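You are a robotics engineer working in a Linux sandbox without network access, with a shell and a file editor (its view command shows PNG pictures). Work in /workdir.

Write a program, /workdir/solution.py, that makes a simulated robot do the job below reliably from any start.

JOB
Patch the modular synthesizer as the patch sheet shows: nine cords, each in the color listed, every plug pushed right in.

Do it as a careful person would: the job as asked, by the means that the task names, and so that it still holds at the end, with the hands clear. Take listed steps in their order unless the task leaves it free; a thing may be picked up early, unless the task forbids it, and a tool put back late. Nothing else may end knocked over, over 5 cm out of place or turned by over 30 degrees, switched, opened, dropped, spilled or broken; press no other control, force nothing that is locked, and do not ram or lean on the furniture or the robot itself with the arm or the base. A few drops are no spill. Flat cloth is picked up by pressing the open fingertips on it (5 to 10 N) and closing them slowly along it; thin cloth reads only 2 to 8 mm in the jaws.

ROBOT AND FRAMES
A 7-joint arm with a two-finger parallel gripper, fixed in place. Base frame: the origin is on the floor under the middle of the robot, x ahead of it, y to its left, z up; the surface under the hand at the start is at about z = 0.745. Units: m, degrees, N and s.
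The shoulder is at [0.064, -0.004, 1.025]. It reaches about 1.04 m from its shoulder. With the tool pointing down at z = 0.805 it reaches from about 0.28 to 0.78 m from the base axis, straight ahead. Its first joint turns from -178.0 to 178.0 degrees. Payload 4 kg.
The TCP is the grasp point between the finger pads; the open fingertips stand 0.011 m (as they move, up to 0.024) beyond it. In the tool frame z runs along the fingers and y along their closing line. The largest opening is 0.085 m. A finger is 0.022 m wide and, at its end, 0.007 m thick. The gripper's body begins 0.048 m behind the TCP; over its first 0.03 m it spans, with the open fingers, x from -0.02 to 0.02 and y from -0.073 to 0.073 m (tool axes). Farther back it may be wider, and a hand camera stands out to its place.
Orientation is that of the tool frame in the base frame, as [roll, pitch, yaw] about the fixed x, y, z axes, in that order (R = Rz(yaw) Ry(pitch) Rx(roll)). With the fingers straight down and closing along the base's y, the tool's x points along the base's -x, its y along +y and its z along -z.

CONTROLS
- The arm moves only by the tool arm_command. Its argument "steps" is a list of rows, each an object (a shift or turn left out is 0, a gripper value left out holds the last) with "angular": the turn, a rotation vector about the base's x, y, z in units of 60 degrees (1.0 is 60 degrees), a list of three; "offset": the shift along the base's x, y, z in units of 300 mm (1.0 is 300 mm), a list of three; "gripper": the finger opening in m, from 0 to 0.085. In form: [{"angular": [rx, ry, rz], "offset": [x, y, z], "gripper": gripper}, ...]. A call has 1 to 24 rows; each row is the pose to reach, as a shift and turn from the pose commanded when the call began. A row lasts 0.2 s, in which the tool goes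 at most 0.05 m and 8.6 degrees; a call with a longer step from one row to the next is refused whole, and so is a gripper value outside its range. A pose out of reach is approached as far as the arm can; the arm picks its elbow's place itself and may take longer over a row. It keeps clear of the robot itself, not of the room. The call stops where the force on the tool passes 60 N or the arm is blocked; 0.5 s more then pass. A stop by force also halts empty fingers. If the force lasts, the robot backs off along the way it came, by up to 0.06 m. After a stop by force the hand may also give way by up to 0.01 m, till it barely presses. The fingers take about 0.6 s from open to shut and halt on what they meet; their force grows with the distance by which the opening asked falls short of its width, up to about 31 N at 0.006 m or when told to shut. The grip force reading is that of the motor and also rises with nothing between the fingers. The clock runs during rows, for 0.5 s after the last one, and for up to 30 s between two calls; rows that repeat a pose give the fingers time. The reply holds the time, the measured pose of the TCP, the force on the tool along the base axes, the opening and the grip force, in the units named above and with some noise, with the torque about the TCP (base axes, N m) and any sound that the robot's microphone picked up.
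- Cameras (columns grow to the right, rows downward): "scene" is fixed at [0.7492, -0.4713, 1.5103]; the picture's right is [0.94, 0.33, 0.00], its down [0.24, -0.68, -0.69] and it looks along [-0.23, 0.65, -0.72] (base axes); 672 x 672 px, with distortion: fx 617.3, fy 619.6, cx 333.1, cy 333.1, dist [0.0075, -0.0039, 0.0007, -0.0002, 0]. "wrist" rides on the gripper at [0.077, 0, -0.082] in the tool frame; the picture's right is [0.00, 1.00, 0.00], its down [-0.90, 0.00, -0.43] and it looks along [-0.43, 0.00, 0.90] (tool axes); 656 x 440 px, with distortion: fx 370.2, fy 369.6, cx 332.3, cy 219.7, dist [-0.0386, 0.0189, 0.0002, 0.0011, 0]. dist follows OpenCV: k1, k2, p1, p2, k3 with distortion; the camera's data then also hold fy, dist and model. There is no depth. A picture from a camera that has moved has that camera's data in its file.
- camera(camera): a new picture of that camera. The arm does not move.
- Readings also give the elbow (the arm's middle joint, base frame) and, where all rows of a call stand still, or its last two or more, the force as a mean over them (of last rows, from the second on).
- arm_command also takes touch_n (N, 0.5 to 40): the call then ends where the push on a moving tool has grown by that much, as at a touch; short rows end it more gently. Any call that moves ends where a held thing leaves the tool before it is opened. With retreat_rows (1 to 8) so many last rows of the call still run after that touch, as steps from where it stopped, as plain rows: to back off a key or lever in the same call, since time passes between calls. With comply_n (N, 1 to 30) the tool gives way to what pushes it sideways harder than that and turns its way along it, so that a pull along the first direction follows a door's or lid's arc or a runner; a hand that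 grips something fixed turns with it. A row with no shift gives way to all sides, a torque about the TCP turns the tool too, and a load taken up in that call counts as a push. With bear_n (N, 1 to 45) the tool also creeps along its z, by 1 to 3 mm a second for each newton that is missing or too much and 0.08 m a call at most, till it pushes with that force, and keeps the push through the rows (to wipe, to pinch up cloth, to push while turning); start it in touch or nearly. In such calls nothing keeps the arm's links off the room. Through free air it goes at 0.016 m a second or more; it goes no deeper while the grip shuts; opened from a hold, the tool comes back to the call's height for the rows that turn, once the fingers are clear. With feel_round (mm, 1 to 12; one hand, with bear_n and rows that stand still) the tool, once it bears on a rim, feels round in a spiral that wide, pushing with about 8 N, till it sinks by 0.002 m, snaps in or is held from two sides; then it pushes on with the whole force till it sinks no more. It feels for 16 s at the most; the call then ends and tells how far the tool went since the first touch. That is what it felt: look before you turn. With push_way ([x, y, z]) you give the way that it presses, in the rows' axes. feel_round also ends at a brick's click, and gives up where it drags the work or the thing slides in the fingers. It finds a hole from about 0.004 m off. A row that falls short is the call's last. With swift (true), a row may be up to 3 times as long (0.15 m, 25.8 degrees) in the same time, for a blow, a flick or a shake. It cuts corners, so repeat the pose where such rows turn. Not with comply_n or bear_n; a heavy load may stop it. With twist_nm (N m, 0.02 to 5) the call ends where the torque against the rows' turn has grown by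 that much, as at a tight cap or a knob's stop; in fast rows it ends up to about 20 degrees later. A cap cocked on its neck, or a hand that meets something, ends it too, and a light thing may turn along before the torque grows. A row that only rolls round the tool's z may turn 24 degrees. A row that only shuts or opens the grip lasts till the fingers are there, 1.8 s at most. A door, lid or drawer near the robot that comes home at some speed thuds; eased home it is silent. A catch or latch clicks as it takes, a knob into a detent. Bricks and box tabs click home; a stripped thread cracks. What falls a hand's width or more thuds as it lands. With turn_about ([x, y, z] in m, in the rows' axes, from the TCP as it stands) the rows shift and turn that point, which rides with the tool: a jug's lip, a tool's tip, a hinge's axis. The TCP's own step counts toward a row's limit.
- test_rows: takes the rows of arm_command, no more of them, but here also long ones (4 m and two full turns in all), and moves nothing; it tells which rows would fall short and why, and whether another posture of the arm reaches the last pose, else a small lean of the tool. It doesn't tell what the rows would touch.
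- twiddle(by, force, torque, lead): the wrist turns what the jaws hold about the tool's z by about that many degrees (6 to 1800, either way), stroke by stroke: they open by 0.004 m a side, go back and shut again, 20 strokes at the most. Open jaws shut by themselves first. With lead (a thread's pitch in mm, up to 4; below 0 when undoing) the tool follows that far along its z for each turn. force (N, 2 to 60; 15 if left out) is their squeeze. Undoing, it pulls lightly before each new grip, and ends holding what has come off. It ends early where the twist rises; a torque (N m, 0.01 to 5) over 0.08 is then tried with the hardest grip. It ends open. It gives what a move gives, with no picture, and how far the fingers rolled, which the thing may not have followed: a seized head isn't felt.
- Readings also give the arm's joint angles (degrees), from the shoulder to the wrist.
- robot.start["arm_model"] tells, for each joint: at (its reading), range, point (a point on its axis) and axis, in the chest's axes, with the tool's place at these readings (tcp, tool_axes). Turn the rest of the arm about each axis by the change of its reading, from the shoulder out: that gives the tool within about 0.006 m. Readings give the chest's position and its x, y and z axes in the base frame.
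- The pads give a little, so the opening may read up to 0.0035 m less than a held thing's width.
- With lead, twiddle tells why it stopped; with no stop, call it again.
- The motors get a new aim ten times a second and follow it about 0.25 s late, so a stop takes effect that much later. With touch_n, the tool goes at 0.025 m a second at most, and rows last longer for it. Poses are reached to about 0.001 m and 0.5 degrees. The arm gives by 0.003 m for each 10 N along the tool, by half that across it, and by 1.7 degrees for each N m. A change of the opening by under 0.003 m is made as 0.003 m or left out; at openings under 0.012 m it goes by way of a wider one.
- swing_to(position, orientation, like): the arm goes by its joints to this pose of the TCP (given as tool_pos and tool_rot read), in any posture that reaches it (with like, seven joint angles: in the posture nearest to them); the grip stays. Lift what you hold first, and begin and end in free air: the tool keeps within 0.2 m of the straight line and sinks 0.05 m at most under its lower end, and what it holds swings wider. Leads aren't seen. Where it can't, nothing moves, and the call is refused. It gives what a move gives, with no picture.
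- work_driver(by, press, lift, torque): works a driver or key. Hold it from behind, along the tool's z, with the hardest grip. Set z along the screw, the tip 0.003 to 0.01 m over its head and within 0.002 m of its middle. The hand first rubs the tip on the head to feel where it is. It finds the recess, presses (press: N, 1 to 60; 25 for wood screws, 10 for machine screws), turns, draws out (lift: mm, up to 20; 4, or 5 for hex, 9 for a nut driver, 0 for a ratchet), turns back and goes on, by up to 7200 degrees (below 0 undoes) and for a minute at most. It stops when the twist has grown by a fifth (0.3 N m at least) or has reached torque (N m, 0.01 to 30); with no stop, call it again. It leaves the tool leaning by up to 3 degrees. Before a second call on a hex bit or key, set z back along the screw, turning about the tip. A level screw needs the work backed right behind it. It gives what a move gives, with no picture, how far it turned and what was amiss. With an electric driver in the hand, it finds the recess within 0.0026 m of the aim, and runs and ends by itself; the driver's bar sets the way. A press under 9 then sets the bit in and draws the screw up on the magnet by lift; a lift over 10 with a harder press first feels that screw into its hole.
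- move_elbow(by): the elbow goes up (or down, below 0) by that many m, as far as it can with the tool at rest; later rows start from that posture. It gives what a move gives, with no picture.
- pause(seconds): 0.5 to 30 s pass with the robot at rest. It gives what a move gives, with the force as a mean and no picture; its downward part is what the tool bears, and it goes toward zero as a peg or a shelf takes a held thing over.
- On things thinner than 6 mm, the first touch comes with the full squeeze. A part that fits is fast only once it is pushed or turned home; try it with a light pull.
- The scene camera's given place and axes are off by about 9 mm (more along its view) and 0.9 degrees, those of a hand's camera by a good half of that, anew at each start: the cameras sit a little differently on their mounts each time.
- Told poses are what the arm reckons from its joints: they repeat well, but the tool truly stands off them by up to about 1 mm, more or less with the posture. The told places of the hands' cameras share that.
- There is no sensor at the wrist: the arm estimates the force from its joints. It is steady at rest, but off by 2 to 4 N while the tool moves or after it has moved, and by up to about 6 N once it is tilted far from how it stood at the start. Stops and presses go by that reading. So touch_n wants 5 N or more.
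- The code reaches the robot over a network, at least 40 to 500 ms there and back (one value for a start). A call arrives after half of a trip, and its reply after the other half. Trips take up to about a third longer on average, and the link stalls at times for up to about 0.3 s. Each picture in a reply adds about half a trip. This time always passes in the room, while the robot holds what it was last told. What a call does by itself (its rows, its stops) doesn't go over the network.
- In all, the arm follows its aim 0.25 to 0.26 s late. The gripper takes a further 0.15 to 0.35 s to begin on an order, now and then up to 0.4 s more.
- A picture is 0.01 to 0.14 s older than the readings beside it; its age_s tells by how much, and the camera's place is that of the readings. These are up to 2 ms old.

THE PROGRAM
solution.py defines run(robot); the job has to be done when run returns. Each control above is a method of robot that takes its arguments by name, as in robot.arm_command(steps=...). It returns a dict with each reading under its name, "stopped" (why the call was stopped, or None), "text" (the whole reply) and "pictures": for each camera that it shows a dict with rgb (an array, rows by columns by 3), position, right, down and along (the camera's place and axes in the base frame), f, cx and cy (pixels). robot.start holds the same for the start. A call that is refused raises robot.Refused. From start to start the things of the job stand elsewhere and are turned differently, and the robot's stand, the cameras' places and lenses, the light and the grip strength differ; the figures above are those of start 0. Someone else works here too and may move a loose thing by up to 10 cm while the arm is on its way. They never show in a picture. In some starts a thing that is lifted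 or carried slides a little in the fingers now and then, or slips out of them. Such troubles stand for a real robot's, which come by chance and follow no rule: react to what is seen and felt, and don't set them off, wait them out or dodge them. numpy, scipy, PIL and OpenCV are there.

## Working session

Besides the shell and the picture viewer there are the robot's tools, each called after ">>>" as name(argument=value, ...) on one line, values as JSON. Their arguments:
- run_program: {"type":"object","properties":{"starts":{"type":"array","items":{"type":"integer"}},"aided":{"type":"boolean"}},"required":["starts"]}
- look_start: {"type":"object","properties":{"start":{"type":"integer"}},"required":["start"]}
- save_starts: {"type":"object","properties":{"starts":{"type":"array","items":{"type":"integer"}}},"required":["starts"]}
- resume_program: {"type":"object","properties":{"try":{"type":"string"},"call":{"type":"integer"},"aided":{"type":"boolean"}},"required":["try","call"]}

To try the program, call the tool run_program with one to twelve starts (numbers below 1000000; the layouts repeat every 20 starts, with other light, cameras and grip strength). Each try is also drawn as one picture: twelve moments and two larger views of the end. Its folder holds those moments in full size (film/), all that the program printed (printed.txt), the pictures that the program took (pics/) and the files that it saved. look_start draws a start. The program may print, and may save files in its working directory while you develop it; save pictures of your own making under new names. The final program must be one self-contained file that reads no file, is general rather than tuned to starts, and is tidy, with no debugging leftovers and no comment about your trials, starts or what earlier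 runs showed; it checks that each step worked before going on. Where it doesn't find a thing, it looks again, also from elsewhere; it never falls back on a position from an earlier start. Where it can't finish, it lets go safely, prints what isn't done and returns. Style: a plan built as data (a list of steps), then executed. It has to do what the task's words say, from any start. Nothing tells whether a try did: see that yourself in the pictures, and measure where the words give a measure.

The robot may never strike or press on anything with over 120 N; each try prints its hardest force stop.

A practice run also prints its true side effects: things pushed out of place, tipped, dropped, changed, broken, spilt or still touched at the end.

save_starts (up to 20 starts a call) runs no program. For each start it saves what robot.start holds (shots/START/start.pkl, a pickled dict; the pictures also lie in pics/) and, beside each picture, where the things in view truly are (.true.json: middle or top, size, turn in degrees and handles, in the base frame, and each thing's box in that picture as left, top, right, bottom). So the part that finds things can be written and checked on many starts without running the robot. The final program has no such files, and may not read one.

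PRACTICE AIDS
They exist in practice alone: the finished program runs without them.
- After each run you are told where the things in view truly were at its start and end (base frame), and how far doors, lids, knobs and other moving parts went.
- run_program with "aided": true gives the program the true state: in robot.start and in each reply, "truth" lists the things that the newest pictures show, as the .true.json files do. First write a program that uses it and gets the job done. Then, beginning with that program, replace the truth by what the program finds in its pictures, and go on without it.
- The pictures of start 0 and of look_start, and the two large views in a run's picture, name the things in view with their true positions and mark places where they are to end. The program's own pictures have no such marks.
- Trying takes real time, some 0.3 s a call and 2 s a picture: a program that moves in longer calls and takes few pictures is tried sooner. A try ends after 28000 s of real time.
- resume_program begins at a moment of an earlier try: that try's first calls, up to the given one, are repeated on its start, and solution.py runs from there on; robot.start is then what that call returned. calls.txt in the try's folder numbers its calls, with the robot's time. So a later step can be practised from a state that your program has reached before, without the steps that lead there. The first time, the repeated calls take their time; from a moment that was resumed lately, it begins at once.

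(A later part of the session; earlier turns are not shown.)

View /workdir/v/a.png

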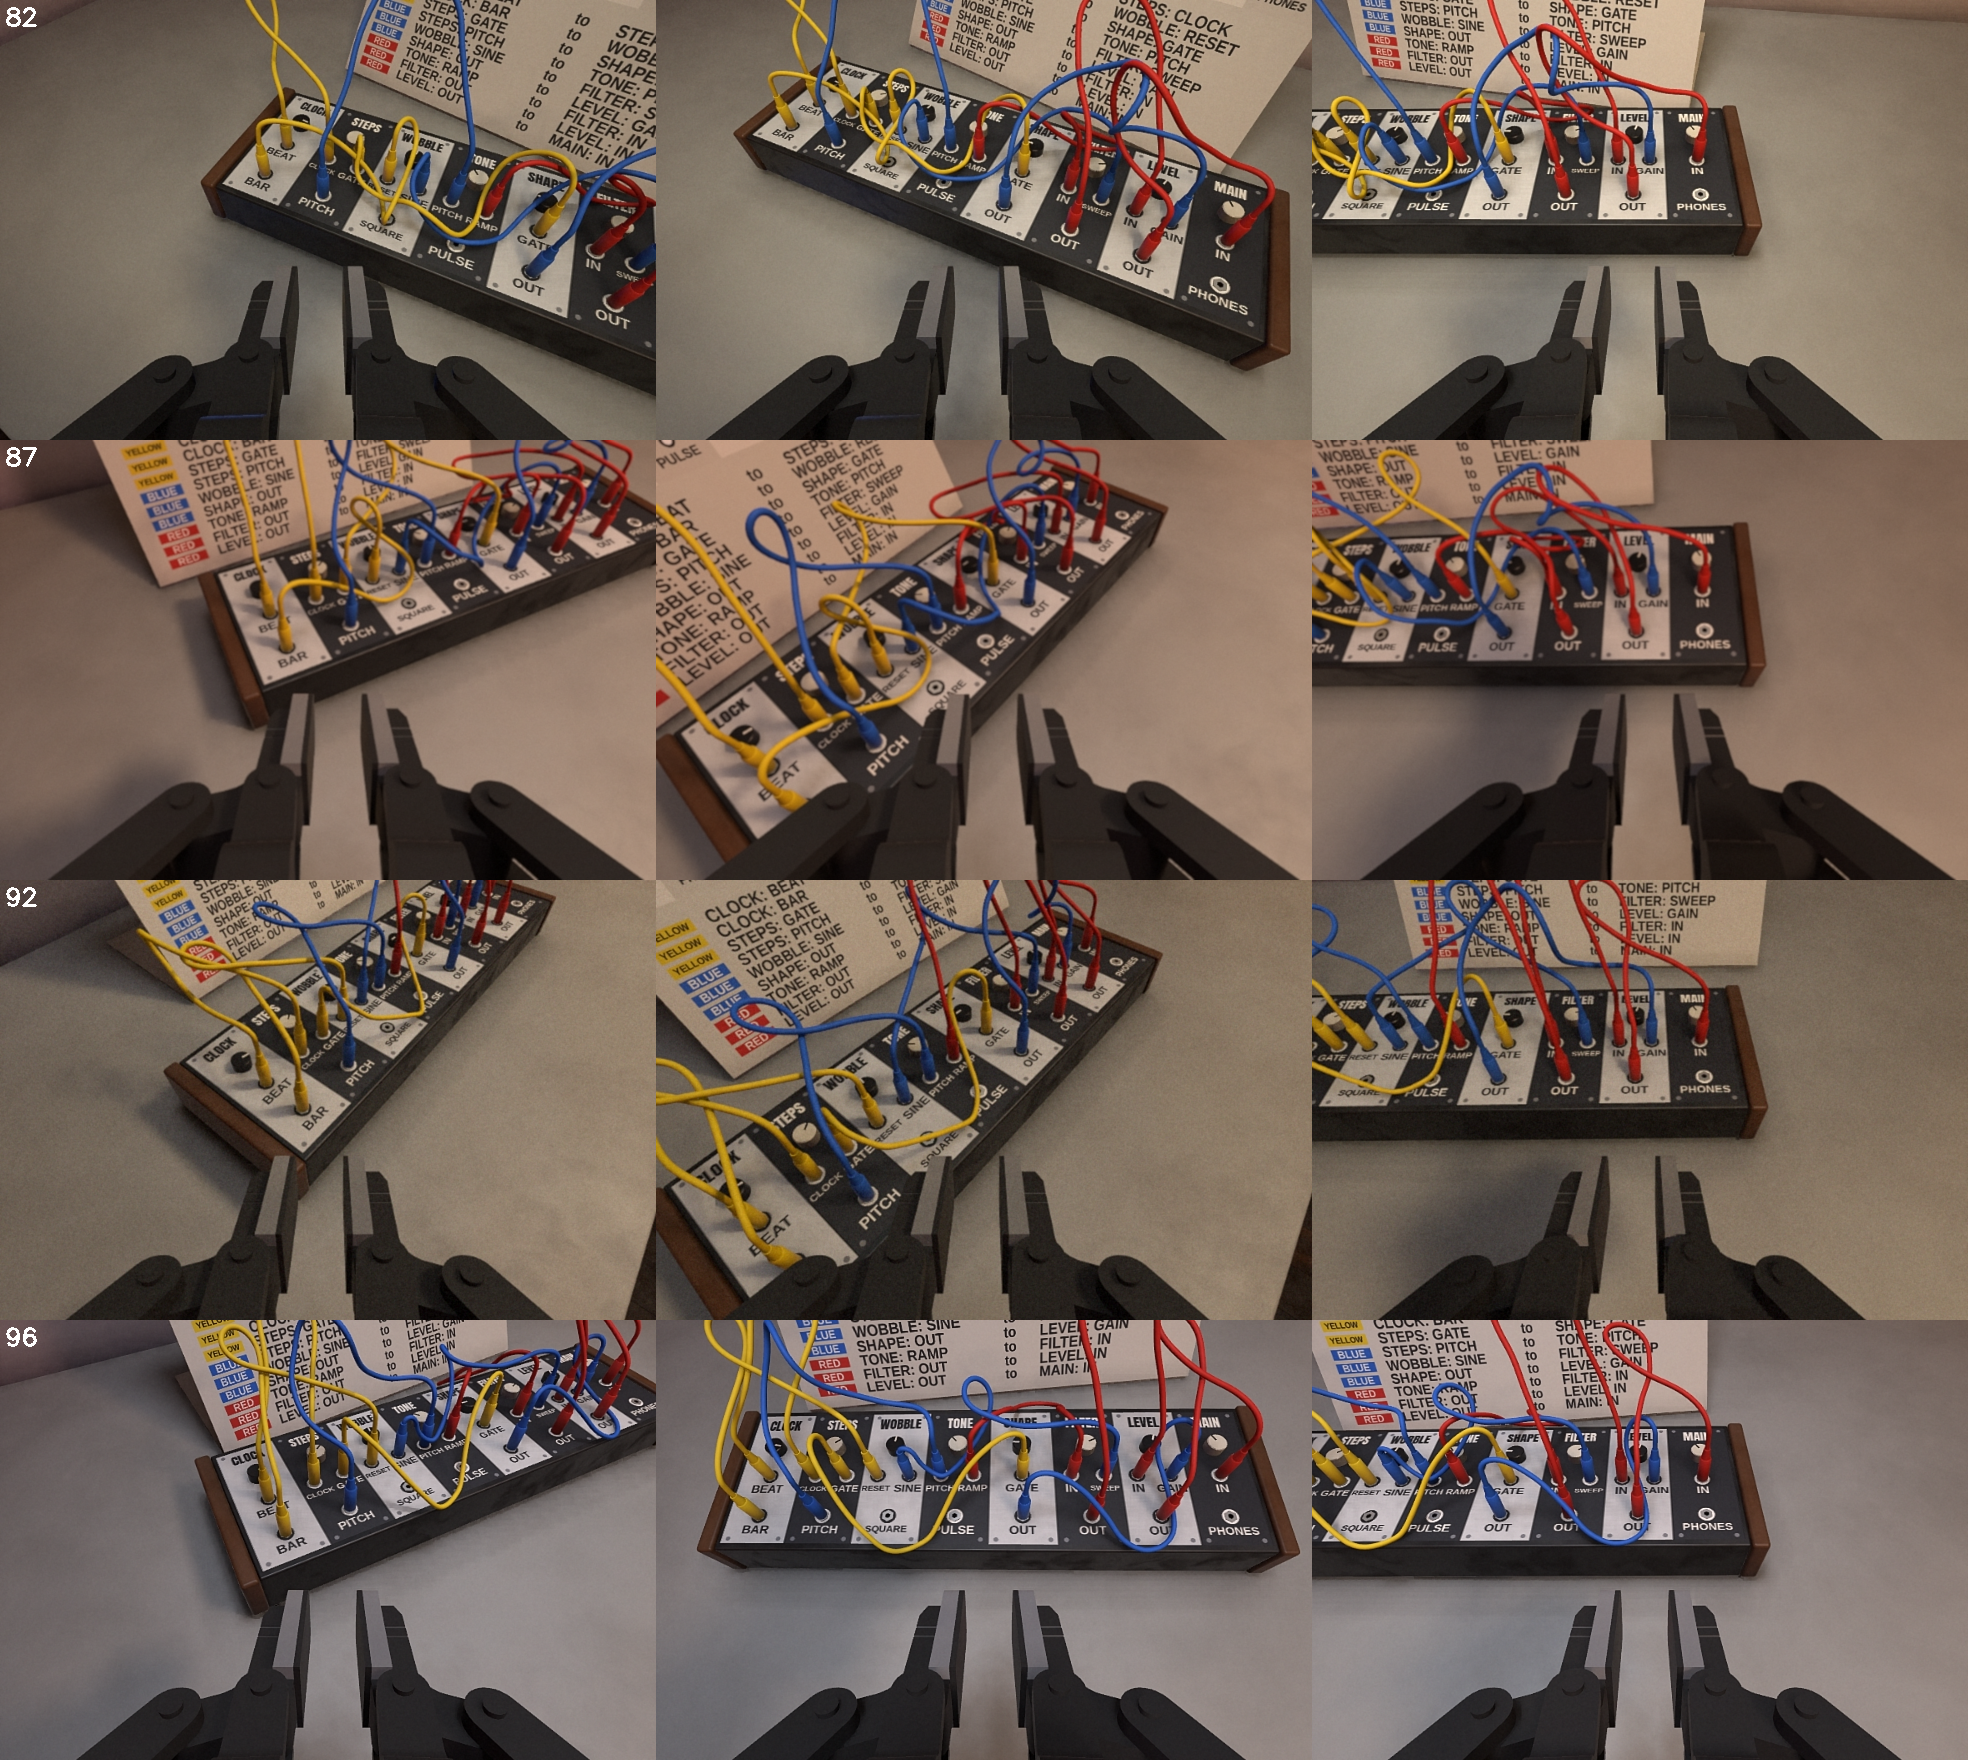

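```bash
cd /workdir/runs/020_start87; grep -n -v "^    #\|^   push" log.txt | awk -F: '$1>0' | sed -n '/PLAN join STEPS: PITCH and TONE: PITCH in blue 0/,$p' | cut -c1-260 | head -150
```

```text
1851:PLAN join STEPS: PITCH and TONE: PITCH in blue 0
1852:STEP put a blue plug into STEPS: PITCH 1
1865:  panel moved [ 0.0259 -0.1839 -0.2194] 1 0.9355
1866:survey [1224, 1226, 1228, 1230, 1232, 1234] [('r', 117, -131, True, 0), ('r', 143, -157, True, 0)]
1867:  choices []
1880:  panel moved [-0.0423 -0.2476 -0.2558] 1 0.939
1881:survey [1236, 1238, 1240, 1242, 1244, 1246] [('r', 143, -157, True, 0), ('r', 118, -130, True, 0)]
1882:  choices []
1883:  pinned None
1884:  leads 0 16 None None
1885:TROUBLE no blue cord can be taken 
1891:  panel moved [-0.2952 -0.2286  0.0179] 1 0.9576
1892:PLAN join STEPS: PITCH and TONE: PITCH in blue 1
1893:STEP put a blue plug into STEPS: PITCH 1
1900:  search [1253, 1255, 1257]
1913:  panel moved [-0.1392 -0.2295 -0.0161] 1 0.9269
1914:survey [1259, 1261, 1263, 1265, 1267, 1269] [('r', 143, -157, True, 0), ('r', 118, -130, True, 0)]
1915:  choices []
1916:  pinned None
1917:  leads 0 16 None None
1918:TROUBLE no blue cord can be taken 
1924:  panel moved [-0.0538 -0.0688  0.2509] 1 0.9517
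1925:PLAN join STEPS: PITCH and TONE: PITCH in blue 2
1926:STEP put a blue plug into STEPS: PITCH 1
1933:  search [1276, 1278, 1280]
1946:  panel moved [-0.2709 -0.1892  0.0983] 1 0.9535
1947:survey [1282, 1284, 1286, 1288, 1290, 1292] [('r', 142, -157, True, 0), ('r', 118, -130, True, 0)]
1948:  choices []
1949:  pinned None
1950:  leads 0 16 None None
1951:TROUBLE no blue cord can be taken 
1957:  panel moved [-0.1253 -0.1855 -0.0158] 1 0.9581
1958:PLAN join STEPS: PITCH and TONE: PITCH in blue 3
1959:STEP put a blue plug into STEPS: PITCH 1
1966:  search [1299, 1301, 1303]
1979:  panel moved [-0.0411 -0.0693 -0.0754] 1 0.9402
1980:survey [1305, 1307, 1309, 1311, 1313, 1315] [('r', 117, -131, True, 0), ('r', 142, -157, True, 0)]
1981:  choices []
1982:  pinned None
1983:  leads 0 16 None None
1984:TROUBLE no blue cord can be taken 
1990:  panel moved [ 0.1324 -0.13    0.1589] 1 0.9514
1991:PLAN join STEPS: PITCH and TONE: PITCH in blue 4
1992:STEP put a blue plug into STEPS: PITCH 1
1999:  search [1322, 1324, 1326]
2012:  panel moved [-0.0975 -0.0664 -0.1624] 1 0.9489
2013:survey [1328, 1330, 1332, 1334, 1336, 1338] [('r', 142, -157, True, 0), ('r', 117, -130, True, 0)]
2014:  choices []
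2015:  pinned None
2016:  leads 0 16 None None
2017:TROUBLE no blue cord can be taken 
2023:  panel moved [-0.1572 -0.1702  0.202 ] 1 0.9558
2024:PLAN join STEPS: PITCH and TONE: PITCH in blue 5
2025:STEP put a blue plug into STEPS: PITCH 1
2032:  search [1345, 1347, 1349]
2045:  panel moved [-0.3147 -0.0772  0.0828] 1 0.9541
2046:survey [1351, 1353, 1355, 1357, 1359, 1361] [('r', 116, -131, True, 0), ('r', 142, -157, True, 0)]
2047:  choices []
2048:  pinned None
2049:  leads 0 16 None None
2050:TROUBLE no blue cord can be taken 
2056:  panel moved [-0.3533  0.0046  0.3686] 1 0.9619
2057:PLAN join STEPS: PITCH and TONE: PITCH in blue 6
2058:STEP put a blue plug into STEPS: PITCH 1
2065:  search [1368, 1370, 1372]
2078:  panel moved [-0.0184 -0.0392 -0.0685] 1 0.9439
2079:survey [1374, 1376, 1378, 1380, 1382, 1384] [('r', 116, -131, True, 0), ('r', 142, -157, True, 0)]
2080:  choices []
2081:  pinned None
2082:  leads 0 16 None None
2083:TROUBLE no blue cord can be taken 
2089:  panel moved [-0.0068  0.0892 -0.0385] 1 0.9518
2090:PLAN join STEPS: PITCH and TONE: PITCH in blue 7
2091:STEP put a blue plug into STEPS: PITCH 1
2098:  search [1391, 1393, 1395]
2111:  panel moved [-0.1233  0.0383  0.1055] 1 0.942
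2112:survey [1397, 1399, 1401, 1403, 1405, 1407] [('r', 116, -130, True, 0), ('r', 141, -157, True, 0)]
2113:  choices []
2114:  pinned None
2115:  leads 0 16 None None
2116:TROUBLE no blue cord can be taken 
2122:  panel moved [ 0.0792 -0.0421  0.1947] 1 0.9453
2123:PLAN join STEPS: PITCH and TONE: PITCH in blue 8
2124:STEP put a blue plug into STEPS: PITCH 1
2131:  search [1414, 1416, 1418]
2132:  swings 8.0 2
2147:  panel moved [-0.168  -0.3644 -0.0218] 1 0.947
2148:survey [1422, 1424, 1426, 1428, 1430, 1432] [('r', 143, -157, True, 0), ('r', 117, -131, True, 0)]
2149:  choices []
2150:  pinned None
2151:  leads 0 16 None None
2152:TROUBLE no blue cord can be taken 
2158:  panel moved [-0.0077 -0.0401  0.2998] 1 0.9696
2159:PLAN join STEPS: PITCH and TONE: PITCH in blue 9
2160:STEP put a blue plug into STEPS: PITCH 1
2167:  search [1439, 1441, 1443]
2180:  panel moved [ 0.077  -0.2217 -0.1719] 1 0.9421
2181:survey [1445, 1447, 1449, 1451, 1453, 1455] [('r', 116, -131, True, 0), ('r', 142, -157, True, 0)]
2182:  choices []
2183:  pinned None
2184:  leads 0 16 None None
2185:TROUBLE no blue cord can be taken 
2191:  panel moved [ 0.021  -0.1849  0.1308] 1 0.9597
2192:PLAN join STEPS: PITCH and TONE: PITCH in blue 10
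2193:STEP put a blue plug into STEPS: PITCH 1
2200:  search [1462, 1464, 1466]
2213:  panel moved [-0.2215 -0.1692 -0.0128] 1 0.9499
2214:survey [1468, 1470, 1472, 1474, 1476, 1478] [('r', 142, -157, True, 0), ('r', 116, -131, True, 0)]
2215:  choices []
2216:  pinned None
2217:  leads 0 16 None None
2218:TROUBLE no blue cord can be taken 
2224:  panel moved [-0.2527  0.0608  0.1325] 1 0.9433
2225:PLAN join STEPS: PITCH and TONE: PITCH in blue 11
2226:STEP put a blue plug into STEPS: PITCH 1
2233:  search [1485, 1487, 1489]
2246:  panel moved [-0.205  -0.0053 -0.0341] 1 0.9279
2247:survey [1491, 1493, 1495, 1497, 1499, 1501] [('r', 117, -131, True, 0), ('r', 141, -157, True, 0)]
2248:  choices []
2249:  pinned None
2250:  leads 0 16 None None
2251:TROUBLE no blue cord can be taken 
2257:  panel moved [-0.1742 -0.0147  0.372 ] 1 0.9577
2258:PLAN join STEPS: PITCH and TONE: PITCH in blue 12
2259:STEP put a blue plug into STEPS: PITCH 1
2266:  search [1508, 1510, 1512]
2279:  panel moved [-0.0997 -0.1395 -0.0123] 1 0.9427
2280:survey [1514, 1516, 1518, 1520, 1522, 1524] [('r', 142, -157, True, 0), ('r', 117, -131, True, 0)]
2281:  choices []
2282:  pinned None
2283:  leads 1 3.0 [ 0.273  -0.138  -0.0488] Grasp(out=array([0., 0., 1.]), slant=90, camera=1, slide=0, cost=np.float64(0.0))
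2287:  lead moved [0. 0. 0.]
2291:  held [-0.0122  0.0005  0.023 ] [-1.      0.0017 -0.0011] 0.0031 32.3
2293:  clear [[40.0, -165.0], [40.0, -190.0], [40.0, -140.0], [-0.0, -140.0], [-0.0, -165.0], [-0.0, -190.0], [-40.0, -140.0], [-40.0, -165.0], [-40.0, -190.0], [-80.0, -140.0]]
2294:  paths 90 ok 45 best margin 50.5453
2296:  path 0 0.4 39.4324 8.2214
2301:TROUBLE a cord had to be laid clear first 
2308:  panel moved [-0.2111  0.1681  0.1401] 1 0.9577
2309:PLAN join STEPS: PITCH and TONE: PITCH in blue 13
2310:STEP put a blue plug into STEPS: PITCH 1
2319:  panel moved [-0.3064  0.0081  0.1055] 1 0.9777
2320:survey [1544, 1546, 1548, 1550] [('r', 141, -157, True, 0), ('r', 116, -131, True, 0)]
2321:  choices []
2334:  panel moved [-0.1535 -0.1152 -0.1291] 1 0.9504
2335:survey [1552, 1554, 1556, 1558, 1560, 1562] [('r', 143, -157, True, 0), ('r', 117, -130, True, 0)]
2336:  choices []
2337:  pinned None
2338:  leads 7 3.0 [ 0.098  -0.3    -0.0488] Grasp(out=array([0., 0., 1.]), slant=90, camera=1, slide=0, cost=np.float64(0.0))
2342:TROUBLE the lead is no longer where it was 
2349:  panel moved [-0.1958 -0.0623  0.159 ] 1 0.9538
```

```bash
cd /workdir/runs/020_start87; grep -n -v "^    #\|^   push" log.txt | sed -n '/PLAN join SHAPE: OUT and LEVEL: GAIN in blue 0/,/PLAN join STEPS: PITCH and TONE: PITCH in blue 0/p' | cut -c1-330 | head -70; ls d | grep s.png | tr '\n' ' '; cd /workdir/dev; cat m.py | head -30
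```

```text
1564:PLAN join SHAPE: OUT and LEVEL: GAIN in blue 0
1565:STEP put a blue plug into SHAPE: OUT 1
1576:  panel moved [-0.1643 -0.3373  0.0147] 1 0.9265
1577:survey [1047, 1049, 1051, 1053, 1055] [('r', 142, -158, True, 0), ('r', 117, -130, True, 0), ('b', -335, 47, False, 0), ('b', -334, 11, False, 0)]
1578:   cord [-0.3348  0.0472] 9.0 14.4082
1579:   cord [-0.3344  0.0111] 2.022 14.4056
1580:  choices [23.8, 16.8]
1581:  pinned None
1586:  free fit [1057, 1059] gaps [2.5 0.1 0.7] tilt -1.4 misfit 0.57 spread 28
1589:  free fit [1057, 1059, 1061] gaps [2.7 0.4 1.2] tilt -1.9 misfit 0.57 spread 46
1592:  free fit [1057, 1059, 1061, 1063] gaps [ 4.   0.7 -0.4] tilt 2.7 misfit 0.54 spread 46
1593:  take [-322.   12.  -46.] [ 1. -0.  0.] misfit 0.54 near 0.52 90 1 [-0.  0.  1.] 8.0
1597:  held [-0.0122 -0.0003  0.0207] [-1.     -0.0027 -0.0017] 0.0092 33.1
1599:  overhang False 0.001
1600:  clear [[-360.0, -165.0], [-320.0, -165.0], [-280.0, -165.0], [-280.0, -140.0], [-240.0, -165.0], [-320.0, -190.0], [-360.0, -190.0], [-360.0, -140.0], [-320.0, -140.0], [-280.0, -190.0]]
1601:  paths 60 ok 30 best margin 23.5767
1603:  path 0 0.4 23.5767 5.9156
1608:TROUBLE a cord had to be laid clear first 
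1614:  panel moved [-0.2049 -0.145  -0.3157] 1 0.9608
1615:PLAN join SHAPE: OUT and LEVEL: GAIN in blue 1
1616:STEP put a blue plug into SHAPE: OUT 1
1627:  panel moved [-0.1846 -0.2321 -0.1632] 1 0.9606
1628:survey [1079, 1081, 1083, 1085, 1087] [('r', 143, -157, True, 0), ('r', 118, -130, True, 0), ('b', -356, -138, False, 0), ('b', -303, 52, False, 0)]
1629:   cord [-0.356  -0.1382] 0.0 12.3013
1630:   cord [-0.3032  0.0521] 0.0 12.9863
1631:  choices [12.7, 13.4]
1632:  pinned None
1637:  free fit [1089, 1091] gaps [ 2.8 -0.1 -0.3] tilt 0.5 misfit 0.61 spread 38
1640:  free fit [1089, 1091, 1093] gaps [ 2.5 -0.3 -0.3] tilt 0.1 misfit 0.60 spread 38
1643:  free fit [1089, 1091, 1093, 1095] gaps [ 2.  -0.6 -0.1] tilt -1.1 misfit 0.64 spread 38
1644:  take [-348. -150.  -46.] [ 0.49 -0.87 -0.  ] misfit 0.66 near 0.83 68 1 [0. 0. 1.] 0.0
1648:  held [-0.0122  0.0011  0.0298] [-0.928   0.0027  0.3725] 0.0092 33.1
1650:  overhang True 0.0005
1651:  paths 240 ok 54 best margin 21.5785
1653:  path 60 0.5 17.3172 18.8614
1654:  landing [-0.1607 -0.1795 -0.0508] 0.4189
1663:  panel moved [ 0.0962 -0.2507  0.6187] 1 0.9439
1666:  panel moved [ 0.1922 -0.1558  0.5149] 1 0.9595
1667:  hover overhang 0.0
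1698:RESULT SHAPE: OUT snap (0, 0) load 12.0 surface None
1703:STEP put a blue plug into LEVEL: GAIN 2
1710:  search [1131, 1133, 1135] [-182. -141.  -47.][-0.9 -0.4 -0.1]0.46
1711:  sure []
1712:  bends [180.]
1719:  search [1137, 1139, 1141]
1720:  sure [[-182.0, -141.0, -47.0]]
1721:  bends [46.]
1726:  free fit [1143, 1145] gaps [ 0.3 -0.8  2.4] tilt -7.6 misfit 0.34 spread 21
1729:  free fit [1143, 1145, 1147] gaps [ 0.4 -0.7  2.3] tilt -7.3 misfit 0.36 spread 21
1730:  take [-182. -141.  -46.] [-0.9  -0.42 -0.11] misfit 0.38 near 0.44 68 1 [-0.11  0.05  0.99] 0.3021
1734:  held [-0.0124  0.0004  0.0275] [-0.9266 -0.0013  0.3761] 0.0095 33.0
1736:  overhang True 0.0
1737:  paths 48 ok 24 best margin 31.5308
1739:  path 32 2.6359 22.6929 12.8899
1746:  panel moved [-0.0502 -0.2238  0.3499] 1 0.983
1749:  panel moved [ 0.1151 -0.5632  0.2472] 1 0.9883
1750:  hover overhang 0.0
1819:RESULT LEVEL: GAIN NO SNAP (3.6, 0) load 21.8 surface -0.0002
1827:  relief 0.0067
1845:RESULT2 LEVEL: GAIN snap load 13.9 0.0067 0.0067
1851:PLAN join STEPS: PITCH and TONE: PITCH in blue 0
2636:PLAN join SHAPE: OUT and LEVEL: GAIN in blue 0
2637:PLAN join STEPS: PITCH and TONE: PITCH in blue 0
0002s.png 0061s.png 0064s.png 0146s.png 0314s.png 0317s.png 0402s.png 0432s.png 0484s.png 0487s.png 0547s.png 0662s.png 0665s.png 0726s.png 0783s.png 0786s.png 0839s.png 0959s.png 0962s.png 1016s.png 1073s.png 1103s.png 1106s.png 1156s.png 1247s.png 1270s.png 1293s.png 1316s.png 1339s.png 1362s.png 1385s.png 1408s.png 1433s.png 1456s.png 1479s.png 1502s.png 1537s.png 1566s.png 1595s.png 1621s.png 1624s.png 1695s.png 1765s.png 1798s.png 1820s.png 1823s.png 1892s.png 1895s.png 1924s.png 1954s.png import sys,cv2,numpy as np,glob,os
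# m.py run start cols scale n1 n2 ...
d=glob.glob(f'/workdir/runs/{int(sys.argv[1]):03d}_start{sys.argv[2]}')[0]; cols,sc=int(sys.argv[3]),float(sys.argv[4]); ims=[]
crop=[int(k) for k in os.environ.get('CROP','0,0,672,672').split(',')]
wc=[int(k) for k in os.environ.get('WCROP','0,0,656,440').split(',')]; W,H=wc[2]-wc[0],wc[3]-wc[1]
names=sys.argv[5:] or [os.path.basename(f)[:4] for f in sorted(glob.glob(d+'/d/*.png'))]
if len(names)==1 and '-' in names[0]:
    a,b=map(int,names[0].split('-')); names=[os.path.basename(f)[:4] for f in sorted(glob.glob(d+'/d/*.png')) if a<=int(os.path.basename(f)[:4])<=b]
for n in names:
    f=glob.glob(f'{d}/d/{int(n):04d}*.png')[0]; im=cv2.imread(f)
    if f.endswith('s.png'):
        im=im[crop[1]:crop[3],crop[0]:crop[2]]; k=min(W/im.shape[1],H/im.shape[0]); im=cv2.resize(im,None,fx=k,fy=k,interpolation=cv2.INTER_CUBIC)
        im=cv2.copyMakeBorder(im,0,H-im.shape[0],0,W-im.shape[1],0)
    else: im=im[wc[1]:wc[3],wc[0]:wc[2]]
    im=(255*(im/255.)**0.8).astype('uint8')
    im=cv2.resize(im,None,fx=sc,fy=sc,interpolation=cv2.INTER_AREA if sc<1 else cv2.INTER_CUBIC); cv2.putText(im,str(int(n)),(5,18),0,.6,(0,255,0),2); ims.append(im)
while len(ims)%cols: ims.append(ims[0]*0)
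cv2.imwrite('/workdir/v/a.png',np.vstack([np.hstack(ims[i:i+cols]) for i in range(0,len(ims),cols)]))
```

```bash
cd /workdir/dev; python m.py 20 87 3 0.9 2 61 314 783 1016 1073 1156 1247 1502 1537 1566 1595
```

```text
(no output)
```

View /workdir/v/a.png

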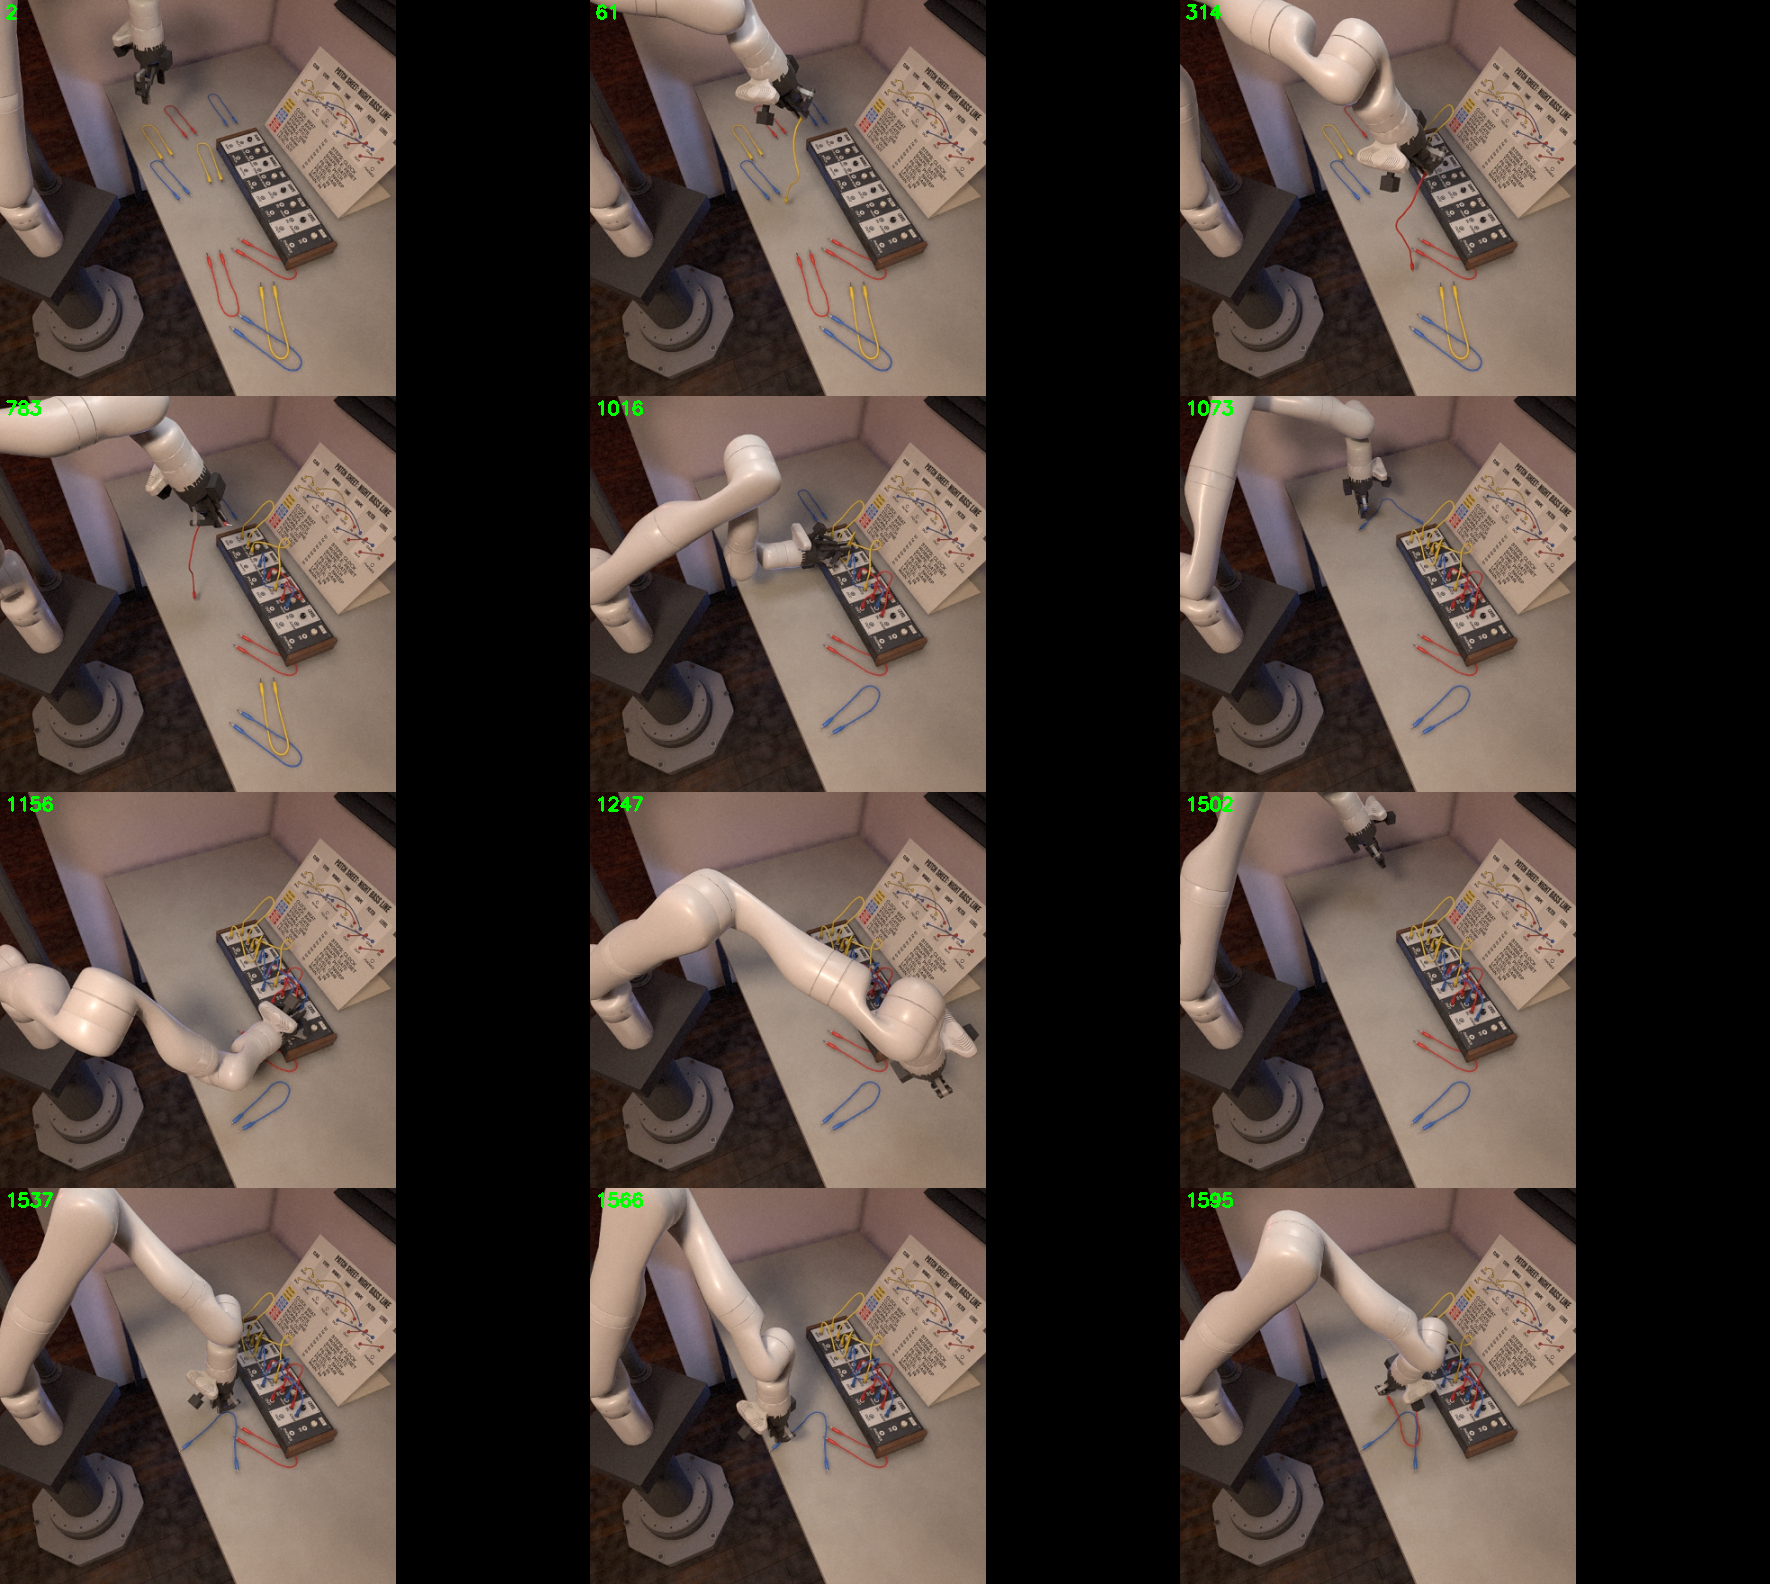

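```bash
cd /workdir/dev; python m.py 20 87 3 0.9 1224 1226 1228 1230 1232 1234 1544 1546 1548; cat /workdir/src/f_pilot.py
```

```text
# ---------------------------------------------------------------- getting about

class Pilot:
    """Takes the hand through the room, clear of everything and within the arm's reach."""

    def __init__(self, arm, room):
        self.arm, self.room, self.kinematics = arm, room, arm.kinematics

    def raised(self, tool, height):
        return shifted(tool, UP * max(0.0, self.room.table + height - apply(tool, PINCH)[2]))

    def outward(self, point):
        return level(point - self.kinematics.shoulder)

    def routes(self, start, goal):
        """Ways to a pose that pass over all that is in between, the lowest first."""
        heights = [(0, 0), (0.12, 0), (0, 0.12), (0.12, 0.12), (0.2, 0), (0, 0.2), (0.2, 0.12), (0.2, 0.2), (0.27, 0.2), (0.27, 0.27)]
        for long_way in (False, True):
            found = 0
            for first, last in heights:
                a, b = self.raised(start, first), self.raised(goal, last)
                across = [a, *turning(a, b, long_way)]
                if found < 2 and self.room.hand_clearance([a, *path_through(across, 0.03, 15)], arches=True).min() > 0.008:
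                    found += 1
                    yield path_through([start, *across, goal])

    def rows_to(self, goal, untwisted=True):
        """Rows to a pose that the joints allow, or None; if `untwisted`, the arm has to arrive in a plain posture."""
        for rows in self.routes(self.arm.aim, goal):
            (joints,), (margin,), (elbow,), (strain,) = self.kinematics.track(self.arm.joints, [rows])
            plain = np.all(np.abs(joints[[2, 4]]) < np.radians([55, 105])) and self.kinematics.margin(joints) > 5 and strain < 60
            if margin > min(2.5, self.kinematics.margin(self.arm.joints) - 1) and elbow > self.room.table + 0.25 and (plain or not untwisted):
                return np.concatenate([rows, rows[-1:]])
        return None

    def swing_toward(self, goal):
        """Go by the joints, in short swings, to a plain posture a little above the goal; tells whether that worked."""
        kinematics, start = self.kinematics, self.arm.joints
        (posture,), _ = kinematics.postures([goal])
        least, best = np.inf, None
        for first, last in sorted(itertools.product((0, 12, 24, 38), (8, 18, 32)), key=sum):
            if first + last >= least:
                break
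            corners = [start, kinematics.lifted(start, first), kinematics.lifted(posture, last)]
            tools = kinematics.poses(joint_path(corners, 6))
            away = norm(tools[:, :3, 3] - tools[0, :3, 3])
            detour = away + norm(tools[:, :3, 3] - tools[-1, :3, 3]) - away[-1]
            if detour.max() < 0.6 and np.all(self.room.hand_clearance(tools) > np.clip(away / 4, 0.002, 0.025)):
                cost = first + last + 1500 * np.maximum(0.012 - self.room.hand_clearance(tools[1:], arches=True), 0).sum()
                if cost < least:
                    least, best = cost, joint_path(corners, [40] * 6 + [360])[1:]
        log("  swings", least, None if best is None else len(best))  #DBG
        return best is not None and all(self.arm.swing(tool, joints) for tool, joints in zip(kinematics.poses(best), best))

    def swing_high(self):
        """Rise, and let the robot find its own way to a high posture from which any other is easy to reach."""
        self.arm.move(self.raised(self.arm.aim, 0.24))
        toward = self.room.panel[:3, 3]
        for wrist, elbow in ((40, 115), (15, 130), (70, 95)) if self.arm.pose[2, 3] > self.room.table + 0.17 else ():
            joints = np.append(np.arctan2(toward[1], toward[0]), np.radians([-5, 0, elbow, 0, wrist, 0]))
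            if self.arm.swing(self.kinematics.poses(joints[None])[0], joints):
                return

    def travel(self, goal):
        """Take the empty hand to a pose, straightening out a twisted arm on the way; tells whether it got there."""
        if abs(self.arm.gap - OPENING) > 0.003:
            self.arm.grip(OPENING)
        for attempt in range(4):
            rows = self.rows_to(goal, untwisted=attempt == 0)
            if rows is not None and self.arm.follow(rows):
                return True
            if attempt == 2 or (attempt < 2 and not self.swing_toward(goal)):
                self.swing_high()
        return False

    def approach(self, goal):
        if not self.travel(goal):
            raise Trouble("the arm finds no way to its goal")

    def look_at(self, target, distance, heading=None, lean=0, aside=0.0, suits=lambda tool: True):
        """A view of a place from about this distance, or None; the camera leans along the heading and stands `aside` to its right."""
        outward = self.outward(target)
        heading = self.room.back if heading is None else heading
        choices = []
        for more, farther, turn in itertools.product((0, 12, -12, 24, -24, 36, 48), (1, 1.2, 1.45), (0, -25, 25, -50, 50)):
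            sight = about(np.cross(outward, UP), more) @ leaning(about(UP, turn) @ heading, lean)
            tool = viewpoint(target, distance * farther, sight, about(UP, turn) @ heading)
            choices.append((abs(more) / 12 + 6 * farther + abs(turn) / 25, shifted(tool, np.cross(heading, UP) * aside * farther)))
        tools = [tool for _, tool in sorted(choices, key=lambda choice: choice[0])]
        free = (tool for tool, margin in zip(tools, self.kinematics.postures(tools)[1])
                if margin > 10 and suits(tool) and self.room.hand_clearance([tool], arches=True)[0] > 0.012)
        free = list(itertools.islice(free, 4))
        if free and self.travel(next((tool for tool in free if self.rows_to(tool) is not None), free[0])):
            return self.arm.look()
        return None

    def best_path(self, choices, tether=None):
        """Of (cost, legs) choices for the loaded hand, the legs that suit the arm best, or None; a leg is a list of poses."""
        if not choices:
            return None
        paths = [path_through([self.arm.aim] + [tool for leg in legs for tool in leg]) for _, legs in choices]
        _, margins, elbows, strains = self.kinematics.track(self.arm.joints, paths)
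        costs = np.array([cost for cost, _ in choices]) + np.maximum(14 - margins, 0) / 3 + np.maximum(strains - 25, 0) / 15
        log("  paths", len(paths), "ok", int((margins > 1.5).sum()), "best margin", margins.max())  #DBG
        for k in np.argsort(costs):
            if margins[k] < 1.5 or elbows[k] < self.room.table + 0.2 or (tether is not None and not tether(paths[k])):
                continue
            if self.room.hand_clearance(paths[k], touching=True).min() > 0.0015 and self.arm.reaches(paths[k]):
                log("  path", k, costs[k], margins[k], strains[k])  #DBG
                return choices[k][1]
        return None


# ---------------------------------------------------------------- grasps

@dataclass
class Grasp:
    """A way to take a plug. The hand comes from `out`, and its fingers make the angle `slant` with the plug."""
    out: np.ndarray
    slant: float
    camera: int     # 1 with the camera on the cord's side, -1 on the pin's
    slide: float    # along the plug, from the usual place
    cost: float = 0.0

    @property
    def fits_jack(self):
        """Whether the hand stays clear of the panel when the plug goes in."""
        return self.camera > 0 and self.slant < 80 and self.slide <= 0

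    def depth(self, plug, ground):
        """How far past the plug's axis the fingertips can reach."""
        corners = apply(self.tool(plug, 0.0), block((-0.011, 0.011), (-0.015, 0.015), (FINGER_END,)))
        return min(0.0065, (corners[:, 2].min() - ground - 0.0002) / max(self.out[2], 0.05))

    def tool(self, plug, depth):
        out = unit(self.out - (self.out @ plug.axis) * plug.axis)
        sine, cosine = np.sin(np.radians(self.slant)), np.cos(np.radians(self.slant))
        turn = axes(plug.axis * cosine - out * sine, self.camera * (-plug.axis * sine - out * cosine))
        lead = np.sign(round(cosine, 3))
        along = -0.003 - 0.022 * sine if self.camera > 0 and self.slant < 80 else -BARREL / 2 - 0.004 * lead
        return pose(plug.at(along + self.slide) - out * depth, turn, np.array([self.camera * lead * FINGER_HALF_WIDTH, 0, FINGER_END]))

    def pose_for(self, plug, room):
        return self.tool(plug, self.depth(plug, room.ground(plug.middle)))


def possible_grasps(plug, room):
    """Grasps that reach well round the plug, with the ones that lead straight to a jack cheapest."""
    top = axes(plug.axis, UP - 0.3 * room.back * (abs(plug.axis[2]) > 0.8))[:, 0]
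    ways = [(68, 1, 0, 0), (76, 1, 0, 0.4), (60, 1, 0, 0.5)]
    ways += [(slant, camera, slide, 8 + abs(slant - 90) / 20 + abs(slide) * 100) for slide in (0, 0.006, -0.006)
             for slant, camera in ((90, 1), (90, -1), (70, -1), (55, -1), (110, 1), (110, -1), (120, 1), (135, 1))]
    grasps = [Grasp(about(plug.axis, roll) @ top, slant, camera, slide, cost + abs(roll) / 50)
              for roll in (0, 20, -20, 45, -45, 70, -70, 95, -95, 125, -125) for slant, camera, slide, cost in ways if roll == 0 or slide == 0]
    return [grasp for grasp in grasps if grasp.out[2] > -0.2 and grasp.depth(plug, room.ground(plug.middle)) > 0.003]


def lead_grasps():
    """Grasps of a lead that lies on the table, with the hand leaning either way along it."""
    return [Grasp(UP, slant, camera, 0, abs(slant - 90) / 20)
            for slant, camera in ((90, 1), (90, -1), (72, -1), (108, 1), (58, -1), (122, 1))]


def holding(held, axis, toward):
    """The tool's rotation that points a held plug along `axis`, with the fingers reaching for it along `toward`."""
    return axes(axis, toward) @ axes(held.axis, UP).T


def placing(held, tip, axis, toward):
    return pose(tip, holding(held, axis, toward), held.at(PIN))


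def spread(views, plug):
    """The widest angle, round a plug's axis, between views that show it."""
    sights = [np.cross(view.place - plug.middle, plug.axis) for view in views if shows_plug(view, plug)]
    return max((angle_between(a, b) for a in sights for b in sights), default=0.0)


def overhang(view, held):
    """How far a held plug's barrel is seen past the place of its rim; its tip has moved toward the hand by nearly as much."""
    plug, beyond = held.moved(view.tool), np.arange(0, 0.012, 0.0005)
    rim = BARREL_RADIUS / np.tan(np.radians(angle_between(plug.axis, plug.front - view.place)))
    depths, _ = colour_depth(view, plug.colour, plug.at(rim + beyond)[:, None] + np.outer([-0.0015, 0, 0.0015], view.tool[:3, 1]))
    return beyond[np.argmin(np.append(depths[:-1].min(1) > 0, False))]


def settle(views, plug, room):
    """Fit a plug to views from different sides, and let it rest on the ground where it seems to."""
    others = plugs_in_space(views, plug.colour, lambda points: norm(points - plug.middle) < 0.02)
    free = min([fit_plug(views, plug), *others], key=lambda fit: fit.misfit + 0.002 * norm(fit.middle - plug.middle))
    ground = room.ground(free.middle)
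    supports = [(0.0125, ground + 0.00175), *lying_on(ground)]
    gaps = [free.at(along)[2] - height for along, height in supports]
    log("  free fit", [v.n for v in views if shows_plug(v, free)], "gaps", (np.array(gaps) * 1e3).round(1), "tilt %.1f misfit %.2f spread %.0f" % (np.degrees(np.arcsin(free.axis[2])), free.misfit * 1e3, spread(views, free)))  #DBG
    if min(gaps) > 0.003:
        return free
    flat = abs(free.axis[2]) < np.sin(np.radians(3.5))
    return fit_plug(views, free, supports[1:] if flat else [supports[np.argmin(gaps)]])
```

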